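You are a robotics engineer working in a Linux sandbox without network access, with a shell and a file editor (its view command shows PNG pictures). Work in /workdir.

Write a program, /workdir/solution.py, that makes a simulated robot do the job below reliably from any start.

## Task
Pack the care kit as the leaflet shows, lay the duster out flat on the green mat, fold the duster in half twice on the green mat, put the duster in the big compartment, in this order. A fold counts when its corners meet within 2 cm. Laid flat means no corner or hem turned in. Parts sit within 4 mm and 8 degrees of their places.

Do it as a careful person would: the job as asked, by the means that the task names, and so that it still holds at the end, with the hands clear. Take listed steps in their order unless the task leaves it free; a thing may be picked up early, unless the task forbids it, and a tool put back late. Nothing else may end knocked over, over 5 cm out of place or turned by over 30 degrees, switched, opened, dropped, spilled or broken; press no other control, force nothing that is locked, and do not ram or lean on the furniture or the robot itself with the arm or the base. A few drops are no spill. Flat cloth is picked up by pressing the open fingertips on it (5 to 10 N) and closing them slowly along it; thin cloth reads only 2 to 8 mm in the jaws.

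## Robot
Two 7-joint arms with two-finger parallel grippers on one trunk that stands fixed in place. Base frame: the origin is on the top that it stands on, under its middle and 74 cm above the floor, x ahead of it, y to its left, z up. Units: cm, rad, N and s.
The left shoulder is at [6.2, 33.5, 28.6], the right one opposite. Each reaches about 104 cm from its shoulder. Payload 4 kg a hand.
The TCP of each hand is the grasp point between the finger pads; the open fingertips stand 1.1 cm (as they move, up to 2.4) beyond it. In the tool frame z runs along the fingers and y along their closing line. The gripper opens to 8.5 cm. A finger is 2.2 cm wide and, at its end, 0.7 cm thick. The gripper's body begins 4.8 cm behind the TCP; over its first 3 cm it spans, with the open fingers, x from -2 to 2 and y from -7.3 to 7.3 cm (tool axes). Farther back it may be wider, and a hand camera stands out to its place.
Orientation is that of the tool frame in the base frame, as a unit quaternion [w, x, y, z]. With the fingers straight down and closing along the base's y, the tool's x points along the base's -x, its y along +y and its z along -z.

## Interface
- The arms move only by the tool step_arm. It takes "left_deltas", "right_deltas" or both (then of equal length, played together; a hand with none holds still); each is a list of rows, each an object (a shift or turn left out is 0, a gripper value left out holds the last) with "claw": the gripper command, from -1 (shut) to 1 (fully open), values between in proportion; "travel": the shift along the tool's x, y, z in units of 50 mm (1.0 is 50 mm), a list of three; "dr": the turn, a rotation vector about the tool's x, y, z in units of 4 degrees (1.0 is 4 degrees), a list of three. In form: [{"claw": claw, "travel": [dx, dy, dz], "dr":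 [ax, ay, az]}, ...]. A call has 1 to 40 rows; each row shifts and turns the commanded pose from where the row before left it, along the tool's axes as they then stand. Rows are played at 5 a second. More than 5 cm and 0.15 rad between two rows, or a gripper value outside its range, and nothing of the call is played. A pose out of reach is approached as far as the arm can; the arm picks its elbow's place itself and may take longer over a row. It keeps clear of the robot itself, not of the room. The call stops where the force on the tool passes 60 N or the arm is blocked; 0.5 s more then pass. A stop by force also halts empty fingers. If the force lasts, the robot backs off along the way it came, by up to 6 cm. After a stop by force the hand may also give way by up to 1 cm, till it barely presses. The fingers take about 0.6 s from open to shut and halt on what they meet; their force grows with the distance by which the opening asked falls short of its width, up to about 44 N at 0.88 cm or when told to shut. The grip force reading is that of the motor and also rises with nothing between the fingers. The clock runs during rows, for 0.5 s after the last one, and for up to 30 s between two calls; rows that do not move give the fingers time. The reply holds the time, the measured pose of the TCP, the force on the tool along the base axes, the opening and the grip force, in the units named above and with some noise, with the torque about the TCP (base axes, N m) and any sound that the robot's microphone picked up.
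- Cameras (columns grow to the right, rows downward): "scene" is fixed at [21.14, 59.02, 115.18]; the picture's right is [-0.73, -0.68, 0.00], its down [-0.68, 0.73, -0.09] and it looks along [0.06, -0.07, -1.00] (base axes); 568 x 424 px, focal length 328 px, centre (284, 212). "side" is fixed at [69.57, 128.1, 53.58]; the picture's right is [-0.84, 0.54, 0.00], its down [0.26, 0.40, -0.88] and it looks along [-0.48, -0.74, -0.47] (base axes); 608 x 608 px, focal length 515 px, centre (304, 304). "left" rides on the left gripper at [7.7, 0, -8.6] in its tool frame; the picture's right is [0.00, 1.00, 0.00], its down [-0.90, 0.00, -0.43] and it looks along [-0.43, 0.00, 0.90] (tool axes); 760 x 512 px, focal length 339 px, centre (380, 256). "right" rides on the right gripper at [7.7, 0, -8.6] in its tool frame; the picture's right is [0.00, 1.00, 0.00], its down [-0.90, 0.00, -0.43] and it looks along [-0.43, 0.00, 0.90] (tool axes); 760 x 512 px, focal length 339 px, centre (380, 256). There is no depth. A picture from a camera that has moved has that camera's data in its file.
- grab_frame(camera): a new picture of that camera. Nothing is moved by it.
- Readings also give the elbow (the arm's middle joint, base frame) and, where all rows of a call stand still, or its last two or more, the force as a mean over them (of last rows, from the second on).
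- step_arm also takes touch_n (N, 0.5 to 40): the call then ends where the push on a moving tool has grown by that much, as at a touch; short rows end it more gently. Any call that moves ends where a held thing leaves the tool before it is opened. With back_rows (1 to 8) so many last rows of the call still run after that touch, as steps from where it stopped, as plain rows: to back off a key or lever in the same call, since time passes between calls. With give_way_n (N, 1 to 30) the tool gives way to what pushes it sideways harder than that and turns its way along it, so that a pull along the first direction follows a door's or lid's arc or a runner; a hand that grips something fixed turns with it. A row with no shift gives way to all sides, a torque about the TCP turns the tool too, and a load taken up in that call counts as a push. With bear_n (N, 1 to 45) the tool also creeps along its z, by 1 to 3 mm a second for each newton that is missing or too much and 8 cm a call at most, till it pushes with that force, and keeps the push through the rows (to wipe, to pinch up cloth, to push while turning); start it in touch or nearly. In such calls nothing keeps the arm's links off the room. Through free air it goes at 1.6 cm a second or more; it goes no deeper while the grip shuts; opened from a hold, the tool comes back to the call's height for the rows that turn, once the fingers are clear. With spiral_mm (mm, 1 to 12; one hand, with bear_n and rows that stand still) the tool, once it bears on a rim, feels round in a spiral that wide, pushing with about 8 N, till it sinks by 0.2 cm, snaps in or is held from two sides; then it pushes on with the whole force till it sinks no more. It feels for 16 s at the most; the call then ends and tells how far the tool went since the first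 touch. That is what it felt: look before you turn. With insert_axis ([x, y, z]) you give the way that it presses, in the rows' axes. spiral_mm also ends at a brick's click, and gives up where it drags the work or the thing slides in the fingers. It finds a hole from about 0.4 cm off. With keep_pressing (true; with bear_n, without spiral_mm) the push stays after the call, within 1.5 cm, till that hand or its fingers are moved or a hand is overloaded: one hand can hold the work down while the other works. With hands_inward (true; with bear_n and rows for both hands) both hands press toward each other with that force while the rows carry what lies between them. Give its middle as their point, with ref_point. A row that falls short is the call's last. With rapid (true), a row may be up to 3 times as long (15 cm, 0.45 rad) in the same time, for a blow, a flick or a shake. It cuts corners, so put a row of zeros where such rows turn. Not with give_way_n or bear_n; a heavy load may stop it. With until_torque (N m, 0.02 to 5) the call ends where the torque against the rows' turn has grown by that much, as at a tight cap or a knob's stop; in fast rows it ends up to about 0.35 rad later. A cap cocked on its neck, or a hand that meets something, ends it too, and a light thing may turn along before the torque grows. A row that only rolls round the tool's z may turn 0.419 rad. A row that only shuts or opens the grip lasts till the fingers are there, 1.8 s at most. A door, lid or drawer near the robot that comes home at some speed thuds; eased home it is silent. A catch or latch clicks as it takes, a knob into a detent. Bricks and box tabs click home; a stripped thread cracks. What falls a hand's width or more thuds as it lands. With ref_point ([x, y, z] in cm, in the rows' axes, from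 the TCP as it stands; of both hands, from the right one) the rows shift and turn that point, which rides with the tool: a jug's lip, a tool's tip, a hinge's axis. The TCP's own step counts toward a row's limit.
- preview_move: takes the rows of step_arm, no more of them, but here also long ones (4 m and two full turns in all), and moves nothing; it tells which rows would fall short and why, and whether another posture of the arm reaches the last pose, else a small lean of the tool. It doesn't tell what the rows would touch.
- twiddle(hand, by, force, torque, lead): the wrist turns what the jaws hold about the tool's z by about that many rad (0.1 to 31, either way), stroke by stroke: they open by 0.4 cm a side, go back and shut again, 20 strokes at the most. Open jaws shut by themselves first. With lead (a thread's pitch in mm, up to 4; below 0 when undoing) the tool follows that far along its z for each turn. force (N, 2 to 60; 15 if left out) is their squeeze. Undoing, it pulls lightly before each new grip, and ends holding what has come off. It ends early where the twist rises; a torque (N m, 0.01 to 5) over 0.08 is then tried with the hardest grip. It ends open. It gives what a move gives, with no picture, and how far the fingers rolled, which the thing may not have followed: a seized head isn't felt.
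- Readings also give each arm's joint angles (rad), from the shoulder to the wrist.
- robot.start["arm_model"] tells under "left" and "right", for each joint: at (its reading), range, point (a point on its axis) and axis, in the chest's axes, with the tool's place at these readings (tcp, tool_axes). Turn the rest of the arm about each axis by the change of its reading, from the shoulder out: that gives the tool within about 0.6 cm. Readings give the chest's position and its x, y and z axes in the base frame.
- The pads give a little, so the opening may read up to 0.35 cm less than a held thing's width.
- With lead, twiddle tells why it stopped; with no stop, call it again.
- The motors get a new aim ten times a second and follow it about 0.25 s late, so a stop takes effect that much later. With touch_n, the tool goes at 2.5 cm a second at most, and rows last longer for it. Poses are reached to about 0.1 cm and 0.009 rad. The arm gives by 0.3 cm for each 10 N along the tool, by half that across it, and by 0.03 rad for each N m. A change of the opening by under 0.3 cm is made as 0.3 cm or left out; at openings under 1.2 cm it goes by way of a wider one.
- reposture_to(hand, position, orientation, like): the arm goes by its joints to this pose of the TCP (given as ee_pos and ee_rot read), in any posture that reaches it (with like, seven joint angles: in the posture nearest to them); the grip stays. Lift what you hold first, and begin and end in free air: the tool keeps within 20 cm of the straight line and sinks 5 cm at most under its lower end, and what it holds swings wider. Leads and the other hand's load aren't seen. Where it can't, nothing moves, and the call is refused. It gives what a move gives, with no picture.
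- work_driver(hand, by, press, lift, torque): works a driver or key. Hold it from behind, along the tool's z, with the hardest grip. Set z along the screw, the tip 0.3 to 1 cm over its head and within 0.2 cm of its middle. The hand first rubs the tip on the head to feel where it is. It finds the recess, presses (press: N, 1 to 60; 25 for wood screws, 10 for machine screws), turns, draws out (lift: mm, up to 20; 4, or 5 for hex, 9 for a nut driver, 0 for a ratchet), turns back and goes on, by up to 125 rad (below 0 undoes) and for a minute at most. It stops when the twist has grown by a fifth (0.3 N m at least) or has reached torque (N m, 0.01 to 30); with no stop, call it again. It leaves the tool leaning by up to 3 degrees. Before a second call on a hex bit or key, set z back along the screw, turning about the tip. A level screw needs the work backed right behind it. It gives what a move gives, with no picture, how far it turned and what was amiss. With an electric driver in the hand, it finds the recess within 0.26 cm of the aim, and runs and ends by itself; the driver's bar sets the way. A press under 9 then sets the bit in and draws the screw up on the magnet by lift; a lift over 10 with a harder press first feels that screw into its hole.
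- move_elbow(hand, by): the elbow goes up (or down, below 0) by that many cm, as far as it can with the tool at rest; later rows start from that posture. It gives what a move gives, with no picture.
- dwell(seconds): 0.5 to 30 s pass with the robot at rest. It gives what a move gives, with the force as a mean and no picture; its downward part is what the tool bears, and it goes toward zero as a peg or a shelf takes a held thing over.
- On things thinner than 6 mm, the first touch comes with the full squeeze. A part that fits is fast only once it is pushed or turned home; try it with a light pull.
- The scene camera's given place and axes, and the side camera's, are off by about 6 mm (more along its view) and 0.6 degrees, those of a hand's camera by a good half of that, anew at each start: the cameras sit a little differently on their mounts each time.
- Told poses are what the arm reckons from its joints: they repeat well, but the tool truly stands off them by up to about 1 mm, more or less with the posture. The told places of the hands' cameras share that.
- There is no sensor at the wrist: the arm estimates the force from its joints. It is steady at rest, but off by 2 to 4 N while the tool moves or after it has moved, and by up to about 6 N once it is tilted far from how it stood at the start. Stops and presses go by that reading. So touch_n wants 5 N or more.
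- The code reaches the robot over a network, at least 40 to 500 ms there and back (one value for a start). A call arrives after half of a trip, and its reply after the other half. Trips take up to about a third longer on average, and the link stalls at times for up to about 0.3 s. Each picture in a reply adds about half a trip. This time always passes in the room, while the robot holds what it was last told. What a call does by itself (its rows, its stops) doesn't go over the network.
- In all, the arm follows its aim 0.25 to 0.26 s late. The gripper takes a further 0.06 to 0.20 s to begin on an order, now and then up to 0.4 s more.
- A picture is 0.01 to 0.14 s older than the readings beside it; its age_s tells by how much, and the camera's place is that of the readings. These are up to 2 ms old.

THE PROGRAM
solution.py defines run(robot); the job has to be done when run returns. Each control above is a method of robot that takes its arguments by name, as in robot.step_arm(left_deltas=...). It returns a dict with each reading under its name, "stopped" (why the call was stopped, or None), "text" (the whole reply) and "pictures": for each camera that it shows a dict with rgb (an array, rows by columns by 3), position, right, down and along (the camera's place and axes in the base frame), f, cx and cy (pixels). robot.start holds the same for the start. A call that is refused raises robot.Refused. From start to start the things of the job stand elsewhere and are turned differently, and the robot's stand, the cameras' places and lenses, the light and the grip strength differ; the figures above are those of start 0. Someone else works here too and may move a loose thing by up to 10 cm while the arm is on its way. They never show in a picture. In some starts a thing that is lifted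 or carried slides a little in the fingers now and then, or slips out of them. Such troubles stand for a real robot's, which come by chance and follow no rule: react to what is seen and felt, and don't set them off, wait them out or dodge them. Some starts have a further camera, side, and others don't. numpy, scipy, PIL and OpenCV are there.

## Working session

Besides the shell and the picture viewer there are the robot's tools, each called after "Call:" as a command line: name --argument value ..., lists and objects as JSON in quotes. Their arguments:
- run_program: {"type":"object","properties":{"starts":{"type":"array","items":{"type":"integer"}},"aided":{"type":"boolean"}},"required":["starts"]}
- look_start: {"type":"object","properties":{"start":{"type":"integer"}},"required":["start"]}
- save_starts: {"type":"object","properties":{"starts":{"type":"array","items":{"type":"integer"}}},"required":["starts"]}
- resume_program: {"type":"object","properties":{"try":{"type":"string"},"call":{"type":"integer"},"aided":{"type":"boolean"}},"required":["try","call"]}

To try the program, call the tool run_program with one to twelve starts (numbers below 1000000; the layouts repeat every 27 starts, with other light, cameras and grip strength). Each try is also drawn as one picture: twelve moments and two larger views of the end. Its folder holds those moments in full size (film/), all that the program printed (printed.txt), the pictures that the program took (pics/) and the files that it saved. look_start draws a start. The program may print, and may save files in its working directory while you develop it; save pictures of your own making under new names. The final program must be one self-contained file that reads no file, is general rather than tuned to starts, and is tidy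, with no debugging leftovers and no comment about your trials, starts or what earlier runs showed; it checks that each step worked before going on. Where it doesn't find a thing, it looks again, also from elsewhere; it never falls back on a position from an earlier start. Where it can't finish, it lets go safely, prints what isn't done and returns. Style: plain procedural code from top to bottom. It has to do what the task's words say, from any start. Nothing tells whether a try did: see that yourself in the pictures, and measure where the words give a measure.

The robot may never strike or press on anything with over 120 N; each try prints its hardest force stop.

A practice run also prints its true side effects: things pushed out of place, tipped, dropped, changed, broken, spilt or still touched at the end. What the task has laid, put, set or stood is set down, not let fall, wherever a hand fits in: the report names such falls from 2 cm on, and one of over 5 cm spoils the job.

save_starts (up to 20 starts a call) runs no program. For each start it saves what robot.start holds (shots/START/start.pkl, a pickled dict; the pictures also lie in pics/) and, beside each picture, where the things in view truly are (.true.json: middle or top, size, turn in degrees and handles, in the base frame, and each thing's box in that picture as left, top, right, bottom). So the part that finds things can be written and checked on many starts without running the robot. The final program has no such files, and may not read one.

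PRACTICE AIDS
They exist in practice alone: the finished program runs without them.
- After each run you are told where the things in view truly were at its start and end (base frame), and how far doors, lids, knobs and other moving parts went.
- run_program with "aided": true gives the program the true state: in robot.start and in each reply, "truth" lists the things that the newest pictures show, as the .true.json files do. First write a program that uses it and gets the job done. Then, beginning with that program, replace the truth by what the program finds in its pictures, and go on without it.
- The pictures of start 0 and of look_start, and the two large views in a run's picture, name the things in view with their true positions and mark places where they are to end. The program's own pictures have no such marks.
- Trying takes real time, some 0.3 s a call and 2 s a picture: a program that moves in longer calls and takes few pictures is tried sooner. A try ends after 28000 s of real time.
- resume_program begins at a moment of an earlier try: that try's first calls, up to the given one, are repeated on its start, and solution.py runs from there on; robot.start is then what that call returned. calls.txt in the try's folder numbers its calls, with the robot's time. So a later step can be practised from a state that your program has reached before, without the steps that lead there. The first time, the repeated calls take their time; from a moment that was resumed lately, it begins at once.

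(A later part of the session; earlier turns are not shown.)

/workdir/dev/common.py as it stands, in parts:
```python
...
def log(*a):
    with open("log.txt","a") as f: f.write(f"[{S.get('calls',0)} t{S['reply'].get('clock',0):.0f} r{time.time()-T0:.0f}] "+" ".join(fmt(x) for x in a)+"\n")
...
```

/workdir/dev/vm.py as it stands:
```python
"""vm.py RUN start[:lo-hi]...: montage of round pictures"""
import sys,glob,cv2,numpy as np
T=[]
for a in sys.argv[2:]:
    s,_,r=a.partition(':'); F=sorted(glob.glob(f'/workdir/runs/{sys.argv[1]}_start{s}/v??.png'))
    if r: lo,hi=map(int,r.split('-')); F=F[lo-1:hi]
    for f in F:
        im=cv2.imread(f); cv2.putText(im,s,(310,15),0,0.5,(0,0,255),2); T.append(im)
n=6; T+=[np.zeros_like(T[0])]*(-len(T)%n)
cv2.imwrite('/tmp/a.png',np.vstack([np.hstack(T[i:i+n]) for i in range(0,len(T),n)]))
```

Call:
run_program --starts '[72,82,83,88,81,89]' --aided true

```text
start 72: the program ran to its end; ended at 1028 s after 444 calls; force stops 0; side effects: none; picture: runs/063_start72/film.png
truly, at the start (base frame, cm): string wax stick middle [18.9, 95.3, 3.2], turned 161.0 degrees; cleaner bottle middle [22.6, 87.5, 4.3], turned -144.0 degrees; lemon oil bottle middle [38.5, 92.3, 3.8], turned -163.0 degrees; pick tin middle [1.2, 90.6, 1.5], turned -65.0 degrees; steel slide middle [3.6, 74.3, 2.8], turned 118.0 degrees; fret eraser middle [16.2, 89.7, 1.4], turned 55.0 degrees; string winder middle [30.8, 91.6, 1.1], turned 80.0 degrees; duster middle [23.4, 13.4, 2.2], its own corners [[16.0, 8.2, 0.6], [19.5, 15.3, 0.1], [25.9, 21.5, 0.1], [26.5, 3.8, 0.1]], 21% lying open; green mat top [22.7, 43.0, 0.2], turned 90.0 degrees; big compartment top [30.2, 72.5, 0.6], turned 90.0 degrees; leaflet middle [-11.0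, 63.1, 13.3], turned 85.0 degrees; care case middle [23.7, 72.5, 1.3], turned 90.0 degrees; folded teal t-shirt middle [25.0, -12.5, 3.1], turned 91.0 degrees; folded teal t-shirt middle [24.7, -12.9, 1.0], turned 89.0 degrees
truly, at the end (base frame, cm): string wax stick middle [10.7, 73.6, 3.8], turned 162.0 degrees; cleaner bottle middle [10.5, 65.1, 4.9], turned -144.0 degrees; lemon oil bottle middle [10.6, 69.6, 4.4], turned -162.0 degrees; pick tin middle [10.8, 78.7, 2.1], turned -18.0 degrees; steel slide middle [16.5, 65.2, 3.4], turned 176.0 degrees; fret eraser middle [16.5, 70.0, 2.0], turned 89.0 degrees; string winder middle [17.0, 77.5, 1.7], turned 89.0 degrees; duster middle [17.6, 23.0, 1.1], its own corners [[13.7, 26.8, 2.0], [17.5, 19.1, 0.5], [32.7, 18.7, 0.4], [17.9, 17.4, 1.0]], 29% lying open; green mat top [22.7, 43.0, 0.2], turned 90.0 degrees; big compartment top [30.0, 72.1, 0.6], turned 89.0 degrees; folded teal t-shirt middle [25.0, -12.5, 3.1], turned 91.0 degrees; folded teal t-shirt middle [24.7, -12.9, 1.0], turned 89.0 degrees; care case middle [23.5, 72.2, 1.3], turned 89.0 degrees
Stopped, as dev limit. Not done: laying out, folding and putting away the duster; the last check of the kit.

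start 82: the program ran to its end; ended at 1031 s after 428 calls; force stops 0; side effects: none; picture: runs/063_start82/film.png
truly, at the start (base frame, cm): string wax stick middle [11.3, 97.1, 3.2], turned -39.0 degrees; cleaner bottle middle [-5.5, 83.9, 4.3], turned -74.0 degrees; lemon oil bottle middle [32.3, 96.5, 3.8], turned -24.0 degrees; pick tin middle [5.5, 87.5, 1.5], turned -25.0 degrees; steel slide middle [12.1, 92.8, 2.8], turned -87.0 degrees; fret eraser middle [20.6, 97.4, 1.4], turned 137.0 degrees; string winder middle [20.3, 88.8, 1.1], turned -173.0 degrees; duster middle [20.9, 14.8, 2.3], its own corners [[12.5, 11.1, 0.6], [16.4, 16.3, 0.1], [24.0, 23.3, 0.1], [21.7, 5.9, 0.1]], 21% lying open; green mat top [17.7, 43.0, 0.2], turned 90.0 degrees; big compartment top [25.2, 72.5, 0.6], turned 90.0 degrees; folded teal t-shirt middle [20.0, -12.5, 3.1], turned 91.0 degrees; folded teal t-shirt middle [19.7, -12.9, 1.0], turned 89.0 degrees; care case middle [18.7, 72.5, 1.3], turned 90.0 degrees
truly, at the end (base frame, cm): string wax stick middle [5.8, 73.3, 3.8], turned -38.0 degrees; cleaner bottle middle [6.0, 64.9, 4.9], turned -26.0 degrees; lemon oil bottle middle [5.9, 69.2, 4.4], turned -25.0 degrees; pick tin middle [5.9, 78.5, 2.1], turned -26.0 degrees; steel slide middle [11.9, 65.1, 3.4], turned -88.0 degrees; fret eraser middle [11.8, 70.1, 2.0], turned 90.0 degrees; string winder middle [12.5, 77.4, 2.3], turned 91.0 degrees; duster middle [22.9, 43.5, 1.4], its own corners [[17.4, 35.5, 1.7], [23.5, 45.0, 5.0], [29.2, 44.0, 0.3], [20.1, 27.7, 0.3]], 35% lying open; green mat top [17.7, 43.0, 0.2], turned 90.0 degrees; big compartment top [25.4, 72.3, 0.6], turned 90.0 degrees; care case middle [18.9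, 72.3, 1.3], turned 90.0 degrees; leaflet middle [-12.1, 58.0, 13.3], turned 88.0 degrees
Stopped, as dev limit. Not done: laying out, folding and putting away the duster; the last check of the kit.

start 83: the program ran to its end; ended at 1025 s after 471 calls; force stops 0; side effects: none; picture: runs/063_start83/film.png
truly, at the start (base frame, cm): string wax stick middle [37.8, 91.0, 3.2], turned 4.0 degrees; cleaner bottle middle [-3.2, 95.6, 4.3], turned 31.0 degrees; lemon oil bottle middle [18.8, 93.0, 3.8], turned 83.0 degrees; pick tin middle [12.0, 92.4, 1.5], turned 27.0 degrees; steel slide middle [24.1, 97.7, 2.8], turned -95.0 degrees; fret eraser middle [8.5, 99.2, 1.4], turned -104.0 degrees; string winder middle [32.9, 99.2, 1.1], turned 172.0 degrees; duster middle [26.6, 16.5, 2.2], its own corners [[18.0, 14.0, 0.1], [21.7, 19.1, 0.1], [30.4, 24.4, 1.1], [27.4, 4.6, 0.1]], 20% lying open; green mat top [17.7, 48.0, 0.2], turned 90.0 degrees; big compartment top [25.2, 77.5, 0.6], turned 90.0 degrees; leaflet middle [-13.9, 59.7, 13.3], turned 85.0 degrees; care case middle [18.7, 77.5, 1.3], turned 90.0 degrees; folded teal t-shirt middle [20.0, -7.5, 3.1], turned 91.0 degrees; folded teal t-shirt middle [19.7, -7.9, 1.0], turned 89.0 degrees
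truly, at the end (base frame, cm): string wax stick middle [6.0, 78.6, 3.8], turned 6.0 degrees; cleaner bottle middle [6.0, 70.1, 4.9], turned 80.0 degrees; lemon oil bottle middle [6.0, 74.4, 4.4], turned 85.0 degrees; pick tin middle [6.0, 83.7, 2.1], turned 63.0 degrees; steel slide middle [12.1, 70.2, 3.4], turned -91.0 degrees; fret eraser middle [12.0, 75.3, 2.0], turned -90.0 degrees; string winder middle [12.4, 82.7, 1.7], turned 90.0 degrees; duster middle [16.0, 28.5, 1.1], its own corners [[24.6, 41.4, 0.9], [16.0, 14.1, 0.5], [14.9, 16.0, 1.3], [23.1, 30.3, 0.8]], 37% lying open; green mat top [17.7, 48.0, 0.2], turned 90.0 degrees; big compartment top [25.5, 77.5, 0.6], turned 90.0 degrees; folded teal t-shirt middle [20.0, -7.5, 3.1], turned 91.0 degrees; folded teal t-shirt middle [19.7, -7.9, 1.0], turned 89.0 degrees; care case middle [19.0, 77.5, 1.3], turned 90.0 degrees
Stopped, as dev limit. Not done: laying out, folding and putting away the duster; the last check of the kit.

start 88: the program ran to its end; ended at 1023 s after 471 calls; force stops 1, the hardest at 60 N; side effects: none; picture: runs/063_start88/film.png
truly, at the start (base frame, cm): string wax stick middle [19.3, 90.3, 3.2], turned -130.0 degrees; cleaner bottle middle [3.8, 83.5, 4.3], turned 11.0 degrees; lemon oil bottle middle [13.9, 89.2, 3.8], turned 61.0 degrees; pick tin middle [18.0, 82.9, 1.5], turned -179.0 degrees; steel slide middle [43.8, 76.6, 2.8], turned -18.0 degrees; fret eraser middle [24.4, 81.5, 1.4], turned 139.0 degrees; string winder middle [37.9, 88.0, 1.1], turned 66.0 degrees; duster middle [26.1, 9.9, 2.3], its own corners [[17.6, 5.2, 0.8], [20.7, 10.3, 0.1], [28.3, 19.4, 0.1], [27.3, 2.5, 0.1]], 20% lying open; green mat top [22.7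, 38.0, 0.2], turned 90.0 degrees; big compartment top [30.2, 67.5, 0.6], turned 90.0 degrees; leaflet middle [-10.9, 62.1, 13.3], turned 88.0 degrees; care case middle [23.7, 67.5, 1.3], turned 90.0 degrees; folded teal t-shirt middle [25.0, -17.5, 3.1], turned 91.0 degrees; folded teal t-shirt middle [24.7, -17.9, 1.0], turned 89.0 degrees
truly, at the end (base frame, cm): string wax stick middle [10.8, 68.7, 3.8], turned -129.0 degrees; cleaner bottle middle [10.7, 60.3, 4.9], turned 59.0 degrees; lemon oil bottle middle [10.7, 64.7, 4.4], turned 92.0 degrees; pick tin middle [10.7, 73.8, 2.1], turned -176.0 degrees; steel slide middle [16.6, 60.3, 3.4], turned -17.0 degrees; fret eraser middle [16.6, 65.4, 2.0], turned 90.0 degrees; string winder middle [17.0, 72.8, 1.7], turned 90.0 degrees; duster middle [28.6, 12.5, 1.1], its own corners [[27.2, 22.0, 0.8], [30.9, 27.3, 0.3], [31.5, 18.9, 1.5], [33.3, 2.5, 0.1]], 29% lying open; green mat top [22.7, 38.0, 0.2], turned 90.0 degrees; big compartment top [30.2, 67.5, 0.6], turned 90.0 degrees; folded teal t-shirt middle [25.0, -17.5, 3.1], turned 91.0 degrees; folded teal t-shirt middle [24.7, -17.9, 1.0], turned 89.0 degrees; care case middle [23.7, 67.5, 1.3], turned 90.0 degrees
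Stopped, as dev limit. Not done: laying out, folding and putting away the duster; the last check of the kit.

start 81: the program ran to its end; ended at 1036 s after 463 calls; force stops 0; side effects: none; picture: runs/063_start81/film.png
truly, at the start (base frame, cm): string wax stick middle [28.1, 85.3, 3.2], turned -8.0 degrees; cleaner bottle middle [1.6, 77.1, 4.3], turned 76.0 degrees; lemon oil bottle middle [5.8, 88.6, 3.8], turned -151.0 degrees; pick tin middle [-1.1, 87.2, 1.5], turned -167.0 degrees; steel slide middle [13.3, 87.4, 2.8], turned 107.0 degrees; fret eraser middle [22.0, 91.4, 1.4], turned -10.0 degrees; string winder middle [34.8, 89.4, 1.1], turned -178.0 degrees; duster middle [21.5, 14.2, 2.2], its own corners [[13.5, 9.9, 0.7], [17.9, 16.7, 0.1], [26.8, 22.1, 0.1], [19.4, 5.5, 0.1]], 19% lying open; green mat top [22.7, 43.0, 0.2], turned 90.0 degrees; big compartment top [30.2, 72.5, 0.6], turned 90.0 degrees; folded teal t-shirt middle [25.0, -12.5, 3.1], turned 91.0 degrees; folded teal t-shirt middle [24.7, -12.9, 1.0], turned 89.0 degrees; leaflet middle [-12.7, 60.4, 13.3], turned 90.0 degrees; care case middle [23.7, 72.5, 1.3], turned 90.0 degrees
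truly, at the end (base frame, cm): string wax stick middle [10.7, 73.6, 3.8], turned -7.0 degrees; cleaner bottle middle [10.7, 65.1, 4.9], turned 123.0 degrees; lemon oil bottle middle [10.6, 69.5, 4.4], turned -109.0 degrees; pick tin middle [10.6, 78.7, 2.1], turned -118.0 degrees; steel slide middle [16.7, 65.3, 3.4], turned 108.0 degrees; fret eraser middle [16.5, 70.2, 2.0], turned -90.0 degrees; string winder middle [16.9, 77.6, 1.7], turned 90.0 degrees; duster middle [19.5, 28.6, 1.0], its own corners [[21.5, 22.2, 0.5], [18.9, 47.0, 0.3], [21.5, 19.1, 1.7], [32.3, 19.3, 2.9]], 33% lying open; green mat top [22.7, 43.0, 0.2], turned 90.0 degrees; big compartment top [30.1, 72.5, 0.6], turned 90.0 degrees; care case middle [23.6, 72.5, 1.3], turned 90.0 degrees; leaflet middle [-12.7, 60.4, 13.3], turned 90.0 degrees
Stopped, as dev limit. Not done: laying out, folding and putting away the duster; the last check of the kit.

start 89: the program ran to its end; ended at 824 s after 402 calls; force stops 0; side effects: orange duster on the floor; picture: runs/063_start89/film.png
truly, at the start (base frame, cm): string wax stick middle [33.6, 86.8, 3.2], turned 63.0 degrees; cleaner bottle middle [13.5, 88.6, 4.3], turned -116.0 degrees; lemon oil bottle middle [17.9, 94.6, 3.8], turned 54.0 degrees; pick tin middle [0.4, 86.2, 1.5], turned -55.0 degrees; steel slide middle [25.0, 93.0, 2.8], turned -115.0 degrees; fret eraser middle [24.7, 86.3, 1.4], turned 92.0 degrees; string winder middle [37.9, 93.8, 1.1], turned -173.0 degrees; duster middle [27.8, 12.0, 2.7], its own corners [[23.2, 5.8, 0.4], [25.0, 12.7, 0.1], [28.4, 20.7, 0.1], [28.4, 4.9, 0.1]], 18% lying open; green mat top [22.7, 43.0, 0.2], turned 90.0 degrees; big compartment top [30.2,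 72.5, 0.6], turned 90.0 degrees; care case middle [23.7, 72.5, 1.3], turned 90.0 degrees; folded teal t-shirt middle [25.0, -12.5, 3.1], turned 91.0 degrees; folded teal t-shirt middle [24.7, -12.9, 1.0], turned 89.0 degrees; leaflet middle [-11.5, 56.0, 13.3], turned 89.0 degrees
truly, at the end (base frame, cm): string wax stick middle [10.5, 73.9, 3.8], turned 64.0 degrees; cleaner bottle middle [10.5, 65.4, 4.9], turned -115.0 degrees; lemon oil bottle middle [10.6, 69.8, 4.4], turned 56.0 degrees; pick tin middle [10.7, 78.9, 2.1], turned -9.0 degrees; steel slide middle [16.4, 65.3, 3.4], turned -115.0 degrees; fret eraser middle [16.5, 70.3, 2.0], turned 89.0 degrees; string winder middle [17.0, 77.9, 1.7], turned 89.0 degrees; duster middle [46.4, 34.3, -72.6], its own corners [[43.6, 19.0, -72.4], [53.6, 26.0, -73.9], [52.9, 50.1, -73.6], [41.0, 42.1, -73.9]], 34% lying open; green mat top [22.7, 43.0, 0.2], turned 90.0 degrees; big compartment top [30.0, 72.4, 0.6], turned 89.0 degrees; folded teal t-shirt middle [25.0, -12.5, 3.1], turned 91.0 degrees; folded teal t-shirt middle [24.7, -12.9, 1.0], turned 89.0 degrees
Stopped, as the duster was not found. Not done: laying out, folding and putting away the duster; the last check of the kit.
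```

```bash
cd /workdir; python3 dev/sum.py 063; grep -h "STEP DONE\|tray" runs/063_*/log.txt | cut -c1-250; cat runs/063_*/printed.txt
```

```text
== 063_start72  -> 0.21
1 left [0.68@5.0] trail -> 0.28
2 none -> 0.30
3 left [0.44@1.4] trail -> 0.42
4 right [0.47@2.1 0.23@4.8] span21.7>21.9 -> 0.42
5 left [0.21@4.5 0.23@3.0] span18.4>21.0 -> 0.41
6 right [0.21@3.3 0.21@4.7] span14.4>16.8 -> 0.52
7 none trail -> 0.36
8 left [0.29@4.5 0.21@4.4] span22.8>29.4 -> 0.36
9 right [0.29@3.9 0.23@5.0] span19.3>22.1 -> 0.59
 -> 0.59
10 hem11 slid rim 20.37 47.88 [0.29@1.4 0.16@1.4] span23.9>24.4 -> 0.98 z0.3,0.8,2.0,0.3 | a0.96 1.01 s0.0,-0.1,-0.1,-2.5 b0.1,0.5,0.7,0.2
12 hem13 slid14 slid15 slid rim 23.24 52.88 [0.00@8.6 0.23@1.6] -> 0.79
16 hem17 slid18 slid19 slid rim 23.39 53.49 [0.13@12.8 0.00@11.2] -> 0.52
20 left [0.21@12.6] trail -> 0.35
21 right [0.21@11.7 0.36@2.5] span21.5>22.9 -> 0.35
22 left [0.29@4.8 0.36@2.5] span17.5>21.9 -> 0.30
23 right [0.29@4.5 0.31@4.0] span13.3>15.2 -> 0.28
24 end
== 063_start81  -> 0.19
1 left [0.36@4.4] trail -> 0.25
2 none -> 0.28
3 left [0.25@6.2] trail -> 0.42
4 right [0.25@6.1 0.31@5.4] span21.1>24.7 -> 0.55
5 left [0.25@4.7 0.31@5.6] span23.2>25.8 -> 0.59
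 -> 0.60
6 hem7 slid8 slid9 slid rim 15.18 44.56 [0.00@7.2 0.20@1.4] -> 0.36
10 left [0.25@4.0] trail -> 0.38
11 right [0.25@8.5 0.20@3.3] span24.1>27.8 -> 0.57
 -> 0.59
12 hem13 slid14 slid15 slid rim 19.61 49.10 [0.00@5.9 0.00@7.9] -> 0.60
16 left SHORT [0.08@10.9] -> 0.59
17 hem18 slid19 slid rim 19.10 48.31 [0.00@11.6 0.00@7.0] -> 0.43
20 left [0.20@9.0] trail -> 0.37
21 right [0.20@7.8 0.25@5.2] span21.4>25.0 -> 0.37
22 left [0.73@3.8 0.25@3.6] span14.1>14.2 -> 0.24
23 left [0.76@2.8 0.25@3.5] span16.4>30.1 -> 0.31
24 none trail -> 0.38
25 right [0.28@4.5 0.53@4.2] span24.8>28.3 -> 0.39
26 right [0.28@4.2 0.39@5.2] span22.7>24.9 -> 0.32
27 end
== 063_start82  -> 0.21
1 left [0.33@6.1] trail -> 0.35
2 right [0.33@3.4 0.20@5.5] span22.2>24.4 -> 0.44
3 left [0.23@5.0 0.20@3.8] span20.3>22.0 -> 0.69
 -> 0.70
4 hem5 slid6 slid7 slid rim 15.69 44.60 [0.00@7.6 0.00@8.0] -> 0.48
8 left [0.00@3.8] -> 0.46
9 left [0.23@2.5] trail -> 0.33
10 right [0.23@8.1 0.20@5.6] span22.6>24.7 -> 0.50
11 left [0.23@6.0 0.20@4.1] span12.3>18.6 -> 0.41
12 right [0.23@5.8 0.23@4.7] span16.9>19.1 -> 0.54
13 none trail -> 0.35
14 left [0.20@1.9 0.23@2.3] span23.4>28.6 -> 0.34
15 right [0.20@3.9 0.96@4.1] span15.7>16.9 -> 0.28
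16 right [0.20@3.1 0.20@4.6] span15.5>19.1 -> 0.25
17 none SHORT trail -> 0.17
18 left SHORT SHORT -> 0.16
19 left SHORT SHORT -> 0.15
20 left SHORT SHORT -> 0.15
21 left SHORT SHORT -> 0.20
22 left [0.29@3.8] trail -> 0.33
23 right [0.29@4.4 0.60@2.6] span14.3>16.2 -> 0.46
24 right [0.29@3.1 0.00@2.6] -> 0.44
25 end
== 063_start83  -> 0.20
1 left [0.25@6.1] trail -> 0.35
2 right [0.25@6.1 0.25@4.5] span20.2>21.4 -> 0.55
3 left [0.25@4.9 0.25@4.4] span20.4>21.7 -> 0.58
4 right [0.19@5.0 0.19@4.8] span19.9>20.3 -> 0.60
5 none trail -> 0.35
6 left [0.25@5.0 0.19@2.8] span28.7>33.2 -> 0.48
 -> 0.49
7 hem8 slid rim 14.63 42.97 [0.25@2.3 0.84@2.0] span24.8>25.6 -> 0.88
9 hem10 slid11 slid12 slid rim 23.48 52.89 [0.00@15.1 0.00@11.5] -> 0.57
13 left [0.19@13.5] trail -> 0.32
14 right [0.19@9.9 0.25@5.6] span19.5>23.1 -> 0.58
15 left [0.19@4.3 0.25@5.4] span25.6>26.6 -> 0.70
 -> 0.72
16 hem17 slid18 slid19 slid rim 18.89 48.34 [0.00@7.4 0.00@7.1] -> 0.52
20 left [0.19@5.2] trail -> 0.35
21 right [0.19@2.2 0.68@2.8] span19.3>21.7 -> 0.31
22 right [0.19@1.6 0.40@3.1] span19.7>20.8 -> 0.36
23 right [0.19@7.6 0.31@2.6] span20.5>23.8 -> 0.32
24 none trail -> 0.31
25 left [0.37@6.5 0.31@2.6] span19.8>21.8 -> 0.39
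26 right [0.37@10.7 0.37@2.9] span18.1>19.6 -> 0.39
27 end
== 063_start88  -> 0.20
1 left [0.32@6.2] trail -> 0.32
2 right [0.32@6.2 0.22@5.2] span16.8>17.6 -> 0.52
3 left [0.22@4.8 0.22@5.0] span17.9>21.0 -> 0.52
4 right [0.22@5.0 0.25@5.3] span19.2>20.7 -> 0.58
5 none trail -> 0.31
6 left [0.22@6.0 0.25@4.9] span25.6>30.4 -> 0.40
7 right [0.22@7.4 0.29@4.3] span18.1>19.4 -> 0.53
8 left [0.25@4.2 0.25@4.8] span17.1>19.3 -> 0.51
9 none trail -> 0.25
10 right [0.22@5.0 0.22@6.5] span23.8>31.1 -> 0.44
11 left [0.14@5.5 0.22@4.5] span21.0>22.9 -> 0.66
 -> 0.67
12 hem13 slid14 slid15 slid rim 14.91 45.82 [0.22@2.2 0.00@6.1] -> 0.58
16 left [0.00@8.5] -> 0.55
17 hem18 slid rim 14.57 45.00 [0.00@6.7 0.25@3.0] -> 0.44
19 left [0.00@4.3] -> 0.42
20 left [0.00@3.6] -> 0.39
21 left [0.00@3.2] -> 0.38
22 left [0.14@1.5] trail -> 0.51
23 right [0.14@1.6 0.25@4.8] span30.8>36.6 -> 0.46
24 left [0.32@5.3 0.25@4.3] span18.1>20.5 -> 0.30
25 right [0.29@4.8 0.36@5.7] span16.8>17.5 -> 0.31
26 none trail -> 0.31
27 end
== 063_start89  -> 0.18
1 left [0.23@6.9] trail -> 0.30
2 right [0.23@8.3 0.23@3.9] span18.3>21.2 -> 0.56
3 left [0.23@4.6 0.23@3.8] span23.8>25.3 -> 0.57
 -> 0.60
4 hem5 slid6 slid7 slid rim 18.75 46.69 [0.00@6.6 0.00@5.3] -> 0.45
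8 left [0.23@3.3] trail -> 0.38
9 right [0.23@7.7 0.23@4.3] span24.9>27.6 -> 0.46
 -> 0.48
10 hem11 slid12 slid13 slid rim 16.03 45.70 [0.29@3.0 0.00@10.3] -> 0.70
14 left SHORT [0.00@10.6] -> 0.67
15 hem16 slid17 slid18 slid rim 15.16 44.23 [0.00@69.0 0.00@72.0]
[159 t275 r346] tray [[0.85 [0.76 0.77]] [0.73 [0.76 0.63]] [0.81 [0.80 0.65]] [0.89 [0.80 0.80]] [0.66 [0.51 0.73]] [0.77 [0.65 0.80]] [0.88 [0.79 0.80]]]
[159 t275 r346] STEP DONE pack_kit
[138 t227 r291] tray [[0.87 [0.77 0.79]] [0.76 [0.79 0.66]] [0.89 [0.80 0.80]] [0.89 [0.80 0.80]] [0.58 [0.46 0.62]] [0.77 [0.58 0.87]] [0.88 [0.79 0.80]]]
[138 t227 r291] STEP DONE pack_kit
[151 t294 r394] tray [[0.85 [0.74 0.80]] [0.54 [0.49 0.53]] [0.89 [0.80 0.80]] [0.89 [0.80 0.80]] [0.70 [0.57 0.75]] [0.78 [0.60 0.86]] [0.89 [0.80 0.80]]]
[151 t294 r394] STEP DONE pack_kit
[139 t224 r298] tray [[0.84 [0.73 0.78]] [0.79 [0.83 0.69]] [0.89 [0.80 0.80]] [0.89 [0.80 0.80]] [0.67 [0.56 0.70]] [0.67 [0.54 0.73]] [0.89 [0.80 0.80]]]
[139 t224 r298] STEP DONE pack_kit
[152 t243 r327] tray [[0.86 [0.76 0.79]] [0.76 [0.76 0.68]] [0.89 [0.80 0.80]] [0.89 [0.80 0.80]] [0.67 [0.59 0.66]] [0.73 [0.65 0.72]] [0.85 [0.72 0.80]]]
[152 t243 r327] STEP DONE pack_kit
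[141 t238 r346] tray [[0.84 [0.75 0.76]] [0.69 [0.67 0.64]] [0.88 [0.80 0.79]] [0.89 [0.80 0.80]] [0.71 [0.59 0.75]] [0.78 [0.68 0.78]] [0.86 [0.80 0.75]]]
[141 t238 r346] STEP DONE pack_kit
Stopped, as dev limit. Not done: laying out, folding and putting away the duster; the last check of the kit.
Stopped, as dev limit. Not done: laying out, folding and putting away the duster; the last check of the kit.
Stopped, as dev limit. Not done: laying out, folding and putting away the duster; the last check of the kit.
Stopped, as dev limit. Not done: laying out, folding and putting away the duster; the last check of the kit.
Stopped, as dev limit. Not done: laying out, folding and putting away the duster; the last check of the kit.
Stopped, as the duster was not found. Not done: laying out, folding and putting away the duster; the last check of the kit.
```

```bash
cd /workdir; python3 dev/vm.py 063 81:6-10 81:12-12 82:4-8 89:4-4 89:5-8 89:10-11 89:15-18 72:10-11; grep -h "DUSTER slid\|ROUND.*hem\|rim\|HOLD corners" runs/063_start82/log.txt runs/063_start89/log.txt | cut -c1-200
```

```text
[201 t419 r789] ROUND 4 hem
[206 t436 r831] DUSTER slid [[28.50 20.90 0.70] [26.70 44.00 0.50] [40.50 44.40 -2.60] [40.40 15.50 -2.40]] 0.65 top 2.50
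[217 t462 r881] DUSTER slid [[30.90 21.10 0.70] [29.40 44.10 0.50] [40.60 44.60 -4.40] [39.40 15.70 -4.90]] 0.56 top 2.50
[228 t487 r917] DUSTER slid [[33.50 21.00 0.70] [31.70 44.10 0.50] [39.70 44.30 -6.90] [40.00 15.70 -6.50]] 0.49 top 2.50
[234 t500 r935] rim 15.69 44.60
[238 t519 r960] HOLD corners {left: [0.00 [7.63 10.09]], right: [0.00 [8.04 9.13]]}
[192 t355 r739] ROUND 4 hem
[197 t373 r790] DUSTER slid [[39.10 16.50 2.20] [30.40 43.30 0.50] [45.00 47.10 0.10] [46.30 17.90 -0.60]] 0.58 top 3.50
[208 t398 r841] DUSTER slid [[41.20 17.50 2.70] [32.20 43.60 0.50] [45.30 47.40 -3.10] [46.10 18.00 -2.70]] 0.54 top 3.70
[219 t422 r883] DUSTER slid [[43.10 18.80 3.40] [34.70 44.10 0.50] [44.70 47.20 -5.60] [45.40 18.00 -4.70]] 0.46 top 4.20
[225 t433 r898] rim 18.75 46.69
[229 t450 r919] HOLD corners {left: [0.00 [6.59 11.73]], right: [0.00 [5.32 5.67]]}
[270 t541 r1125] ROUND 10 hem
[275 t559 r1160] DUSTER slid [[24.20 12.90 0.10] [29.00 35.90 0.30] [44.70 46.50 0.10] [46.80 17.80 -2.40]] 0.81 top 2.70
[286 t583 r1196] DUSTER slid [[23.80 13.70 0.10] [29.90 36.20 0.30] [46.40 46.40 -2.90] [47.20 17.80 -5.40]] 0.81 top 1.60
[297 t607 r1235] DUSTER slid [[26.70 13.30 0.10] [30.60 35.80 0.30] [45.60 46.50 -4.30] [46.00 17.90 -8.60]] 0.72 top 1.20
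[303 t618 r1252] rim 16.03 45.70
[308 t637 r1275] HOLD corners {left: [0.29 [2.95 17.97]], right: [0.00 [10.35 19.90]]}
[327 t672 r1327] ROUND 15 hem
[332 t685 r1348] DUSTER slid [[30.60 14.20 0.10] [34.20 36.70 0.30] [45.90 47.10 -8.80] [45.80 19.00 -12.80]] 0.60 top 1.10
[343 t709 r1384] DUSTER slid [[34.20 14.00 0.10] [36.60 36.70 0.30] [45.60 48.10 -9.90] [45.90 19.90 -16.00]] 0.52 top 1.20
[354 t732 r1420] DUSTER slid [[37.00 14.00 0.10] [39.50 36.90 0.30] [47.70 48.40 -12.80] [46.10 20.50 -19.20]] 0.42 top 1.10
[360 t743 r1436] rim 15.16 44.23
[364 t760 r1456] HOLD corners {left: [0.00 [69.04 73.83]], right: [0.00 [72.04 72.79]]}
```

View /tmp/a.png

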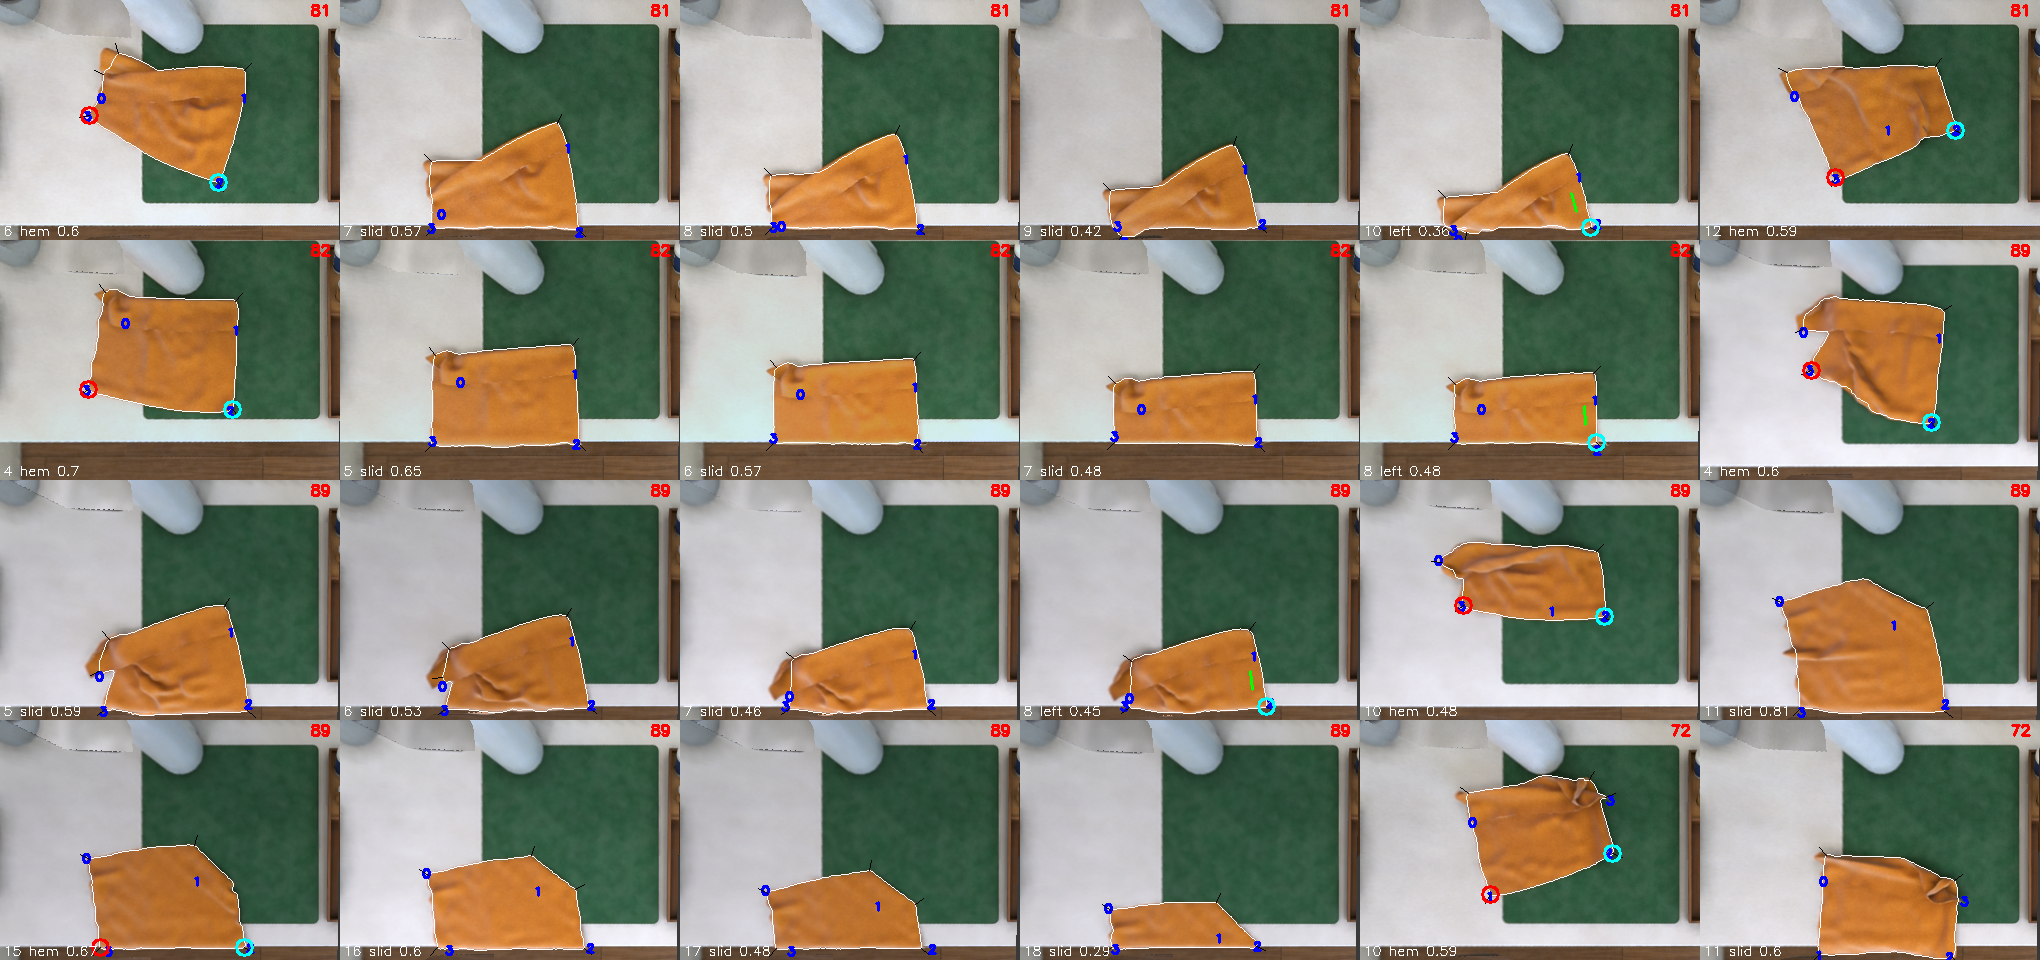

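```bash
cd /workdir; grep -n "def slide_hem" -A14 dev/cloth_v4.py; grep -n "def lay_flat" -A22 dev/cloth_v4.py; grep -n "def at_edge" -A26 dev/cloth_v4.py; cat > /tmp/s.py <<'EOF'
import glob,re,numpy as np
num=lambda s:[float(x) for x in re.findall(r'-?\d+\.\d+',s)]
for d in sorted(glob.glob('/workdir/runs/0[3-6]*')):
    try: L=open(d+'/log.txt').read().split('\n')
    except: continue
    edge=None; c=None
    for l in L:
        b=l.split('] ',1)[-1]
        if b.startswith('MAT'): n=num(b); edge=n[-3]+22.6 if len(n)>3 else n[2]; em=n[2]
        if b.startswith('DUSTER slid') and edge:
            c=np.array(num(b)[:12]).reshape(4,3); c=c[np.argsort(-(c[:,0]-c[:,2]))[:2]]; c=c[np.argsort(-c[:,1])]
            print(d[14:],'edge err %.1f'%(em-edge),' L %.1f %.1f  R %.1f %.1f'%(c[0,0]-edge,c[0,2],c[1,0]-edge,c[1,2]))
        if b.startswith('HOLD corners') and c is not None: print('       ->',b[13:]); c=None
EOF
python3 /tmp/s.py | grep -B1 -- "->" | grep -v "^--" | paste - - | cut -c1-170
```

```text
361:def slide_hem(hem, beyond):
362-    """Slides the hem to so far beyond the table's front edge."""
363-    line = hem["left"] - hem["right"]
364-    start = (hem["left"] + hem["right"]) / 2 + 4.5 * across(unit(line))
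365-    return slide(line - 9 * unit(line), start, np.array([S["edge"] + beyond - 4.5, np.clip(start[1], 30, 38)]))
366-
367-
368-def at_edge(hand, y, z, gap):
369-    """The pose that points along the table's front edge, with the lower fingertip just off it at this y and z."""
370-    p = pose((S["edge"] + 1.7, y), z, SIGN[hand] * (np.pi / 2 - 0.25) - np.pi / 2, -1.05 * heading(SIGN[hand] * (np.pi / 2 - 0.25)))
371-    R = axes(p)
372-    p[:3] += gap / 2 * R[:, 1] * np.sign(R[2, 1]) - fingertips(gap) * R[:, 2]
373-    return p
374-
375-
411:def lay_flat(hem):
412-    """Lays the duster out by its far hem, which is first drawn back if it is hidden by the table's edge. Tells whether the step worked."""
413-    if max(corner[0] for corner in hem.values()) > S["edge"] - 1:
414-        return slide_hem(hem, -5)
415-    if not (slide_hem(hem, 2.7) and take_corners(look_at_duster(0.2, False))):
416-        return False
417-    if not turn_over() and held():
418-        trail(held()[0])
419-    dus("laid")  # DEV
420-    let_go(HANDS, 2.5)
421-    return True
422-
423-
424-def off_mat(corners):
425-    """The shift that brings the flat duster onto the mat, as far as the left arm's column allows."""
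426-    low, high = corners.min(0), corners.max(0)
427-    least = np.maximum(S["mat"] - MAT_HALF, (S["shoulder"]["left"][0] + 5.3, 0))
428-    return np.maximum(least - low, np.minimum(0, S["mat"] + MAT_HALF - high))
429-
430-
431-def slide_onto_mat(corners):
432-    """Slides the flat duster by two spots behind its near hem."""
433-    line = corners[3] - corners[0]
368:def at_edge(hand, y, z, gap):
369-    """The pose that points along the table's front edge, with the lower fingertip just off it at this y and z."""
370-    p = pose((S["edge"] + 1.7, y), z, SIGN[hand] * (np.pi / 2 - 0.25) - np.pi / 2, -1.05 * heading(SIGN[hand] * (np.pi / 2 - 0.25)))
371-    R = axes(p)
372-    p[:3] += gap / 2 * R[:, 1] * np.sign(R[2, 1]) - fingertips(gap) * R[:, 2]
373-    return p
374-
375-
376-def take_corners(ring):
377-    """Each hand comes from its side and shuts on the corner that hangs over the table's edge. Tells whether both hold."""
378-    rim = ring[np.abs(ring[:, 0] - S["edge"] + 1.5) < 1, 1]
379-    log("rim", rim.min(initial=99), rim.max(initial=0))  # DEV
380-    if not len(rim) or not 24 < np.ptp(rim) < 32:
381-        return False
382-    sides, gaps = {"right": rim.min(), "left": rim.max()}, np.r_[np.linspace(8.5, 0, 10), 0, 0]
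383-    outside = {h: at_edge(h, sides[h] + 2.5 * SIGN[h], -5, 8.5) for h in HANDS}
384-    for hand in HANDS:
385-        fly(raised(outside[hand], 14), hand, gap=8.5)
386-    raise_elbows()
387-    if move({h: [outside[h], shifted(outside[h], (0, -4.3 * SIGN[h]))] for h in HANDS}, step=1.5):
388-        move({h: [at_edge(h, sides[h] - 1.8 * SIGN[h], 0.2 - 5.2 * gap / 8.5, gap) for gap in gaps] for h in HANDS}, gap=gaps)
389-    rel("corners")  # DEV
390-    if len(held()) < 2:
391-        let_go(HANDS)
392-    return len(held()) == 2
393-
394-
051_start56 edge err 0.3  L 1.5 -0.6  R 1.5 -2.6	       -> {left: [0.21 [2.41 18.04]], right: [0.23 [1.50 21.48]]}
051_start57 edge err -0.0  L 0.9 0.2  R 0.7 -2.4	       -> {left: [0.16 [2.17 18.27]], right: [0.24 [1.23 18.24]]}
051_start57 edge err -0.0  L 1.5 -0.9  R 2.5 0.7	       -> {left: [0.20 [1.90 27.31]], right: [0.20 [2.27 24.31]]}
051_start57 edge err -0.0  L 1.6 -2.5  R 0.0 -1.0	       -> {left: [0.88 [2.48 26.10]], right: [0.24 [2.03 27.45]]}
051_start58 edge err -0.1  L 3.6 0.1  R 3.3 -1.9	       -> {left: [0.00 [3.94 22.11]], right: [0.29 [3.13 4.14]]}
052_start55 edge err 0.2  L 1.7 1.2  R 2.1 -2.0	       -> {left: [0.17 [2.34 22.00]], right: [0.19 [1.88 4.32]]}
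052_start59 edge err 0.1  L 1.2 -1.0  R 3.4 -1.3	       -> {left: [0.20 [2.64 13.74]], right: [0.20 [3.11 18.88]]}
053_start64 edge err 0.1  L 0.2 0.1  R 2.5 -1.7	       -> {left: [0.00 [2.28 19.01]], right: [0.16 [1.68 13.97]]}
053_start65 edge err 0.1  L 1.6 1.0  R 1.9 -1.8	       -> {left: [0.20 [1.99 16.99]], right: [0.24 [1.09 16.18]]}
053_start66 edge err 0.0  L 1.1 0.2  R 0.4 -2.9	       -> {left: [0.17 [2.15 22.06]], right: [0.24 [1.87 14.03]]}
053_start68 edge err 0.1  L 0.3 0.5  R 2.5 -1.4	       -> {left: [0.00 [1.78 27.15]], right: [0.23 [0.64 20.33]]}
053_start68 edge err 0.1  L 1.3 0.4  R 1.6 -2.4	       -> {left: [0.16 [2.17 27.12]], right: [0.29 [1.55 20.29]]}
053_start69 edge err -0.0  L 1.7 -0.4  R 1.1 -0.5	       -> {left: [0.19 [1.73 14.98]], right: [0.19 [2.47 25.48]]}
053_start70 edge err 0.1  L 1.0 -0.3  R 1.6 -2.6	       -> {left: [0.15 [2.28 8.74]], right: [0.28 [1.66 14.22]]}
053_start71 edge err 0.1  L 1.5 0.7  R 0.0 0.0	       -> {left: [0.16 [1.15 11.71]], right: [0.20 [3.59 16.88]]}
063_start72 edge err 0.1  L 2.0 0.4  R 1.7 -0.6	       -> {left: [0.29 [1.41 11.62]], right: [0.16 [1.36 14.40]]}
063_start72 edge err 0.1  L 0.1 -8.4  R 2.4 -3.7	       -> {left: [0.00 [8.58 22.12]], right: [0.23 [1.60 25.89]]}
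063_start72 edge err 0.1  L 0.9 -17.0  R 2.2 -9.7	       -> {left: [0.13 [12.78 16.34]], right: [0.00 [11.19 19.14]]}
063_start81 edge err -0.0  L 0.6 -5.5  R 0.4 -7.1	       -> {left: [0.00 [7.22 11.68]], right: [0.20 [1.45 8.57]]}
063_start81 edge err -0.0  L 1.4 -5.6  R 1.4 -7.2	       -> {left: [0.00 [5.87 18.67]], right: [0.00 [7.94 12.78]]}
063_start81 edge err -0.0  L 1.4 -11.0  R -0.8 -13.8	       -> {left: [0.00 [11.61 15.87]], right: [0.00 [7.00 13.99]]}
063_start82 edge err 0.2  L -0.6 -6.9  R -0.3 -6.5	       -> {left: [0.00 [7.63 10.09]], right: [0.00 [8.04 9.13]]}
063_start83 edge err 0.2  L 1.8 -1.2  R 2.8 -1.7	       -> {left: [0.25 [2.32 10.90]], right: [0.84 [1.97 23.64]]}
063_start83 edge err 0.2  L -1.9 -14.5  R 1.3 -11.3	       -> {left: [0.00 [15.11 15.13]], right: [0.00 [11.47 19.06]]}
063_start83 edge err 0.2  L 1.3 -7.0  R 1.1 -7.3	       -> {left: [0.00 [7.42 11.67]], right: [0.00 [7.07 9.37]]}
063_start88 edge err 0.1  L 1.3 -0.8  R 0.3 -8.9	       -> {left: [0.22 [2.19 16.40]], right: [0.00 [6.08 9.82]]}
063_start88 edge err 0.1  L 0.6 -4.7  R 1.8 -12.3	       -> {left: [0.00 [6.65 11.85]], right: [0.25 [3.04 10.61]]}
063_start89 edge err 0.1  L -0.6 -5.6  R 0.1 -4.7	       -> {left: [0.00 [6.59 11.73]], right: [0.00 [5.32 5.67]]}
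063_start89 edge err 0.1  L 0.3 -4.3  R 0.7 -8.6	       -> {left: [0.29 [2.95 17.97]], right: [0.00 [10.35 19.90]]}
063_start89 edge err 0.1  L 2.4 -12.8  R 0.8 -19.2	       -> {left: [0.00 [69.04 73.83]], right: [0.00 [72.04 72.79]]}
```

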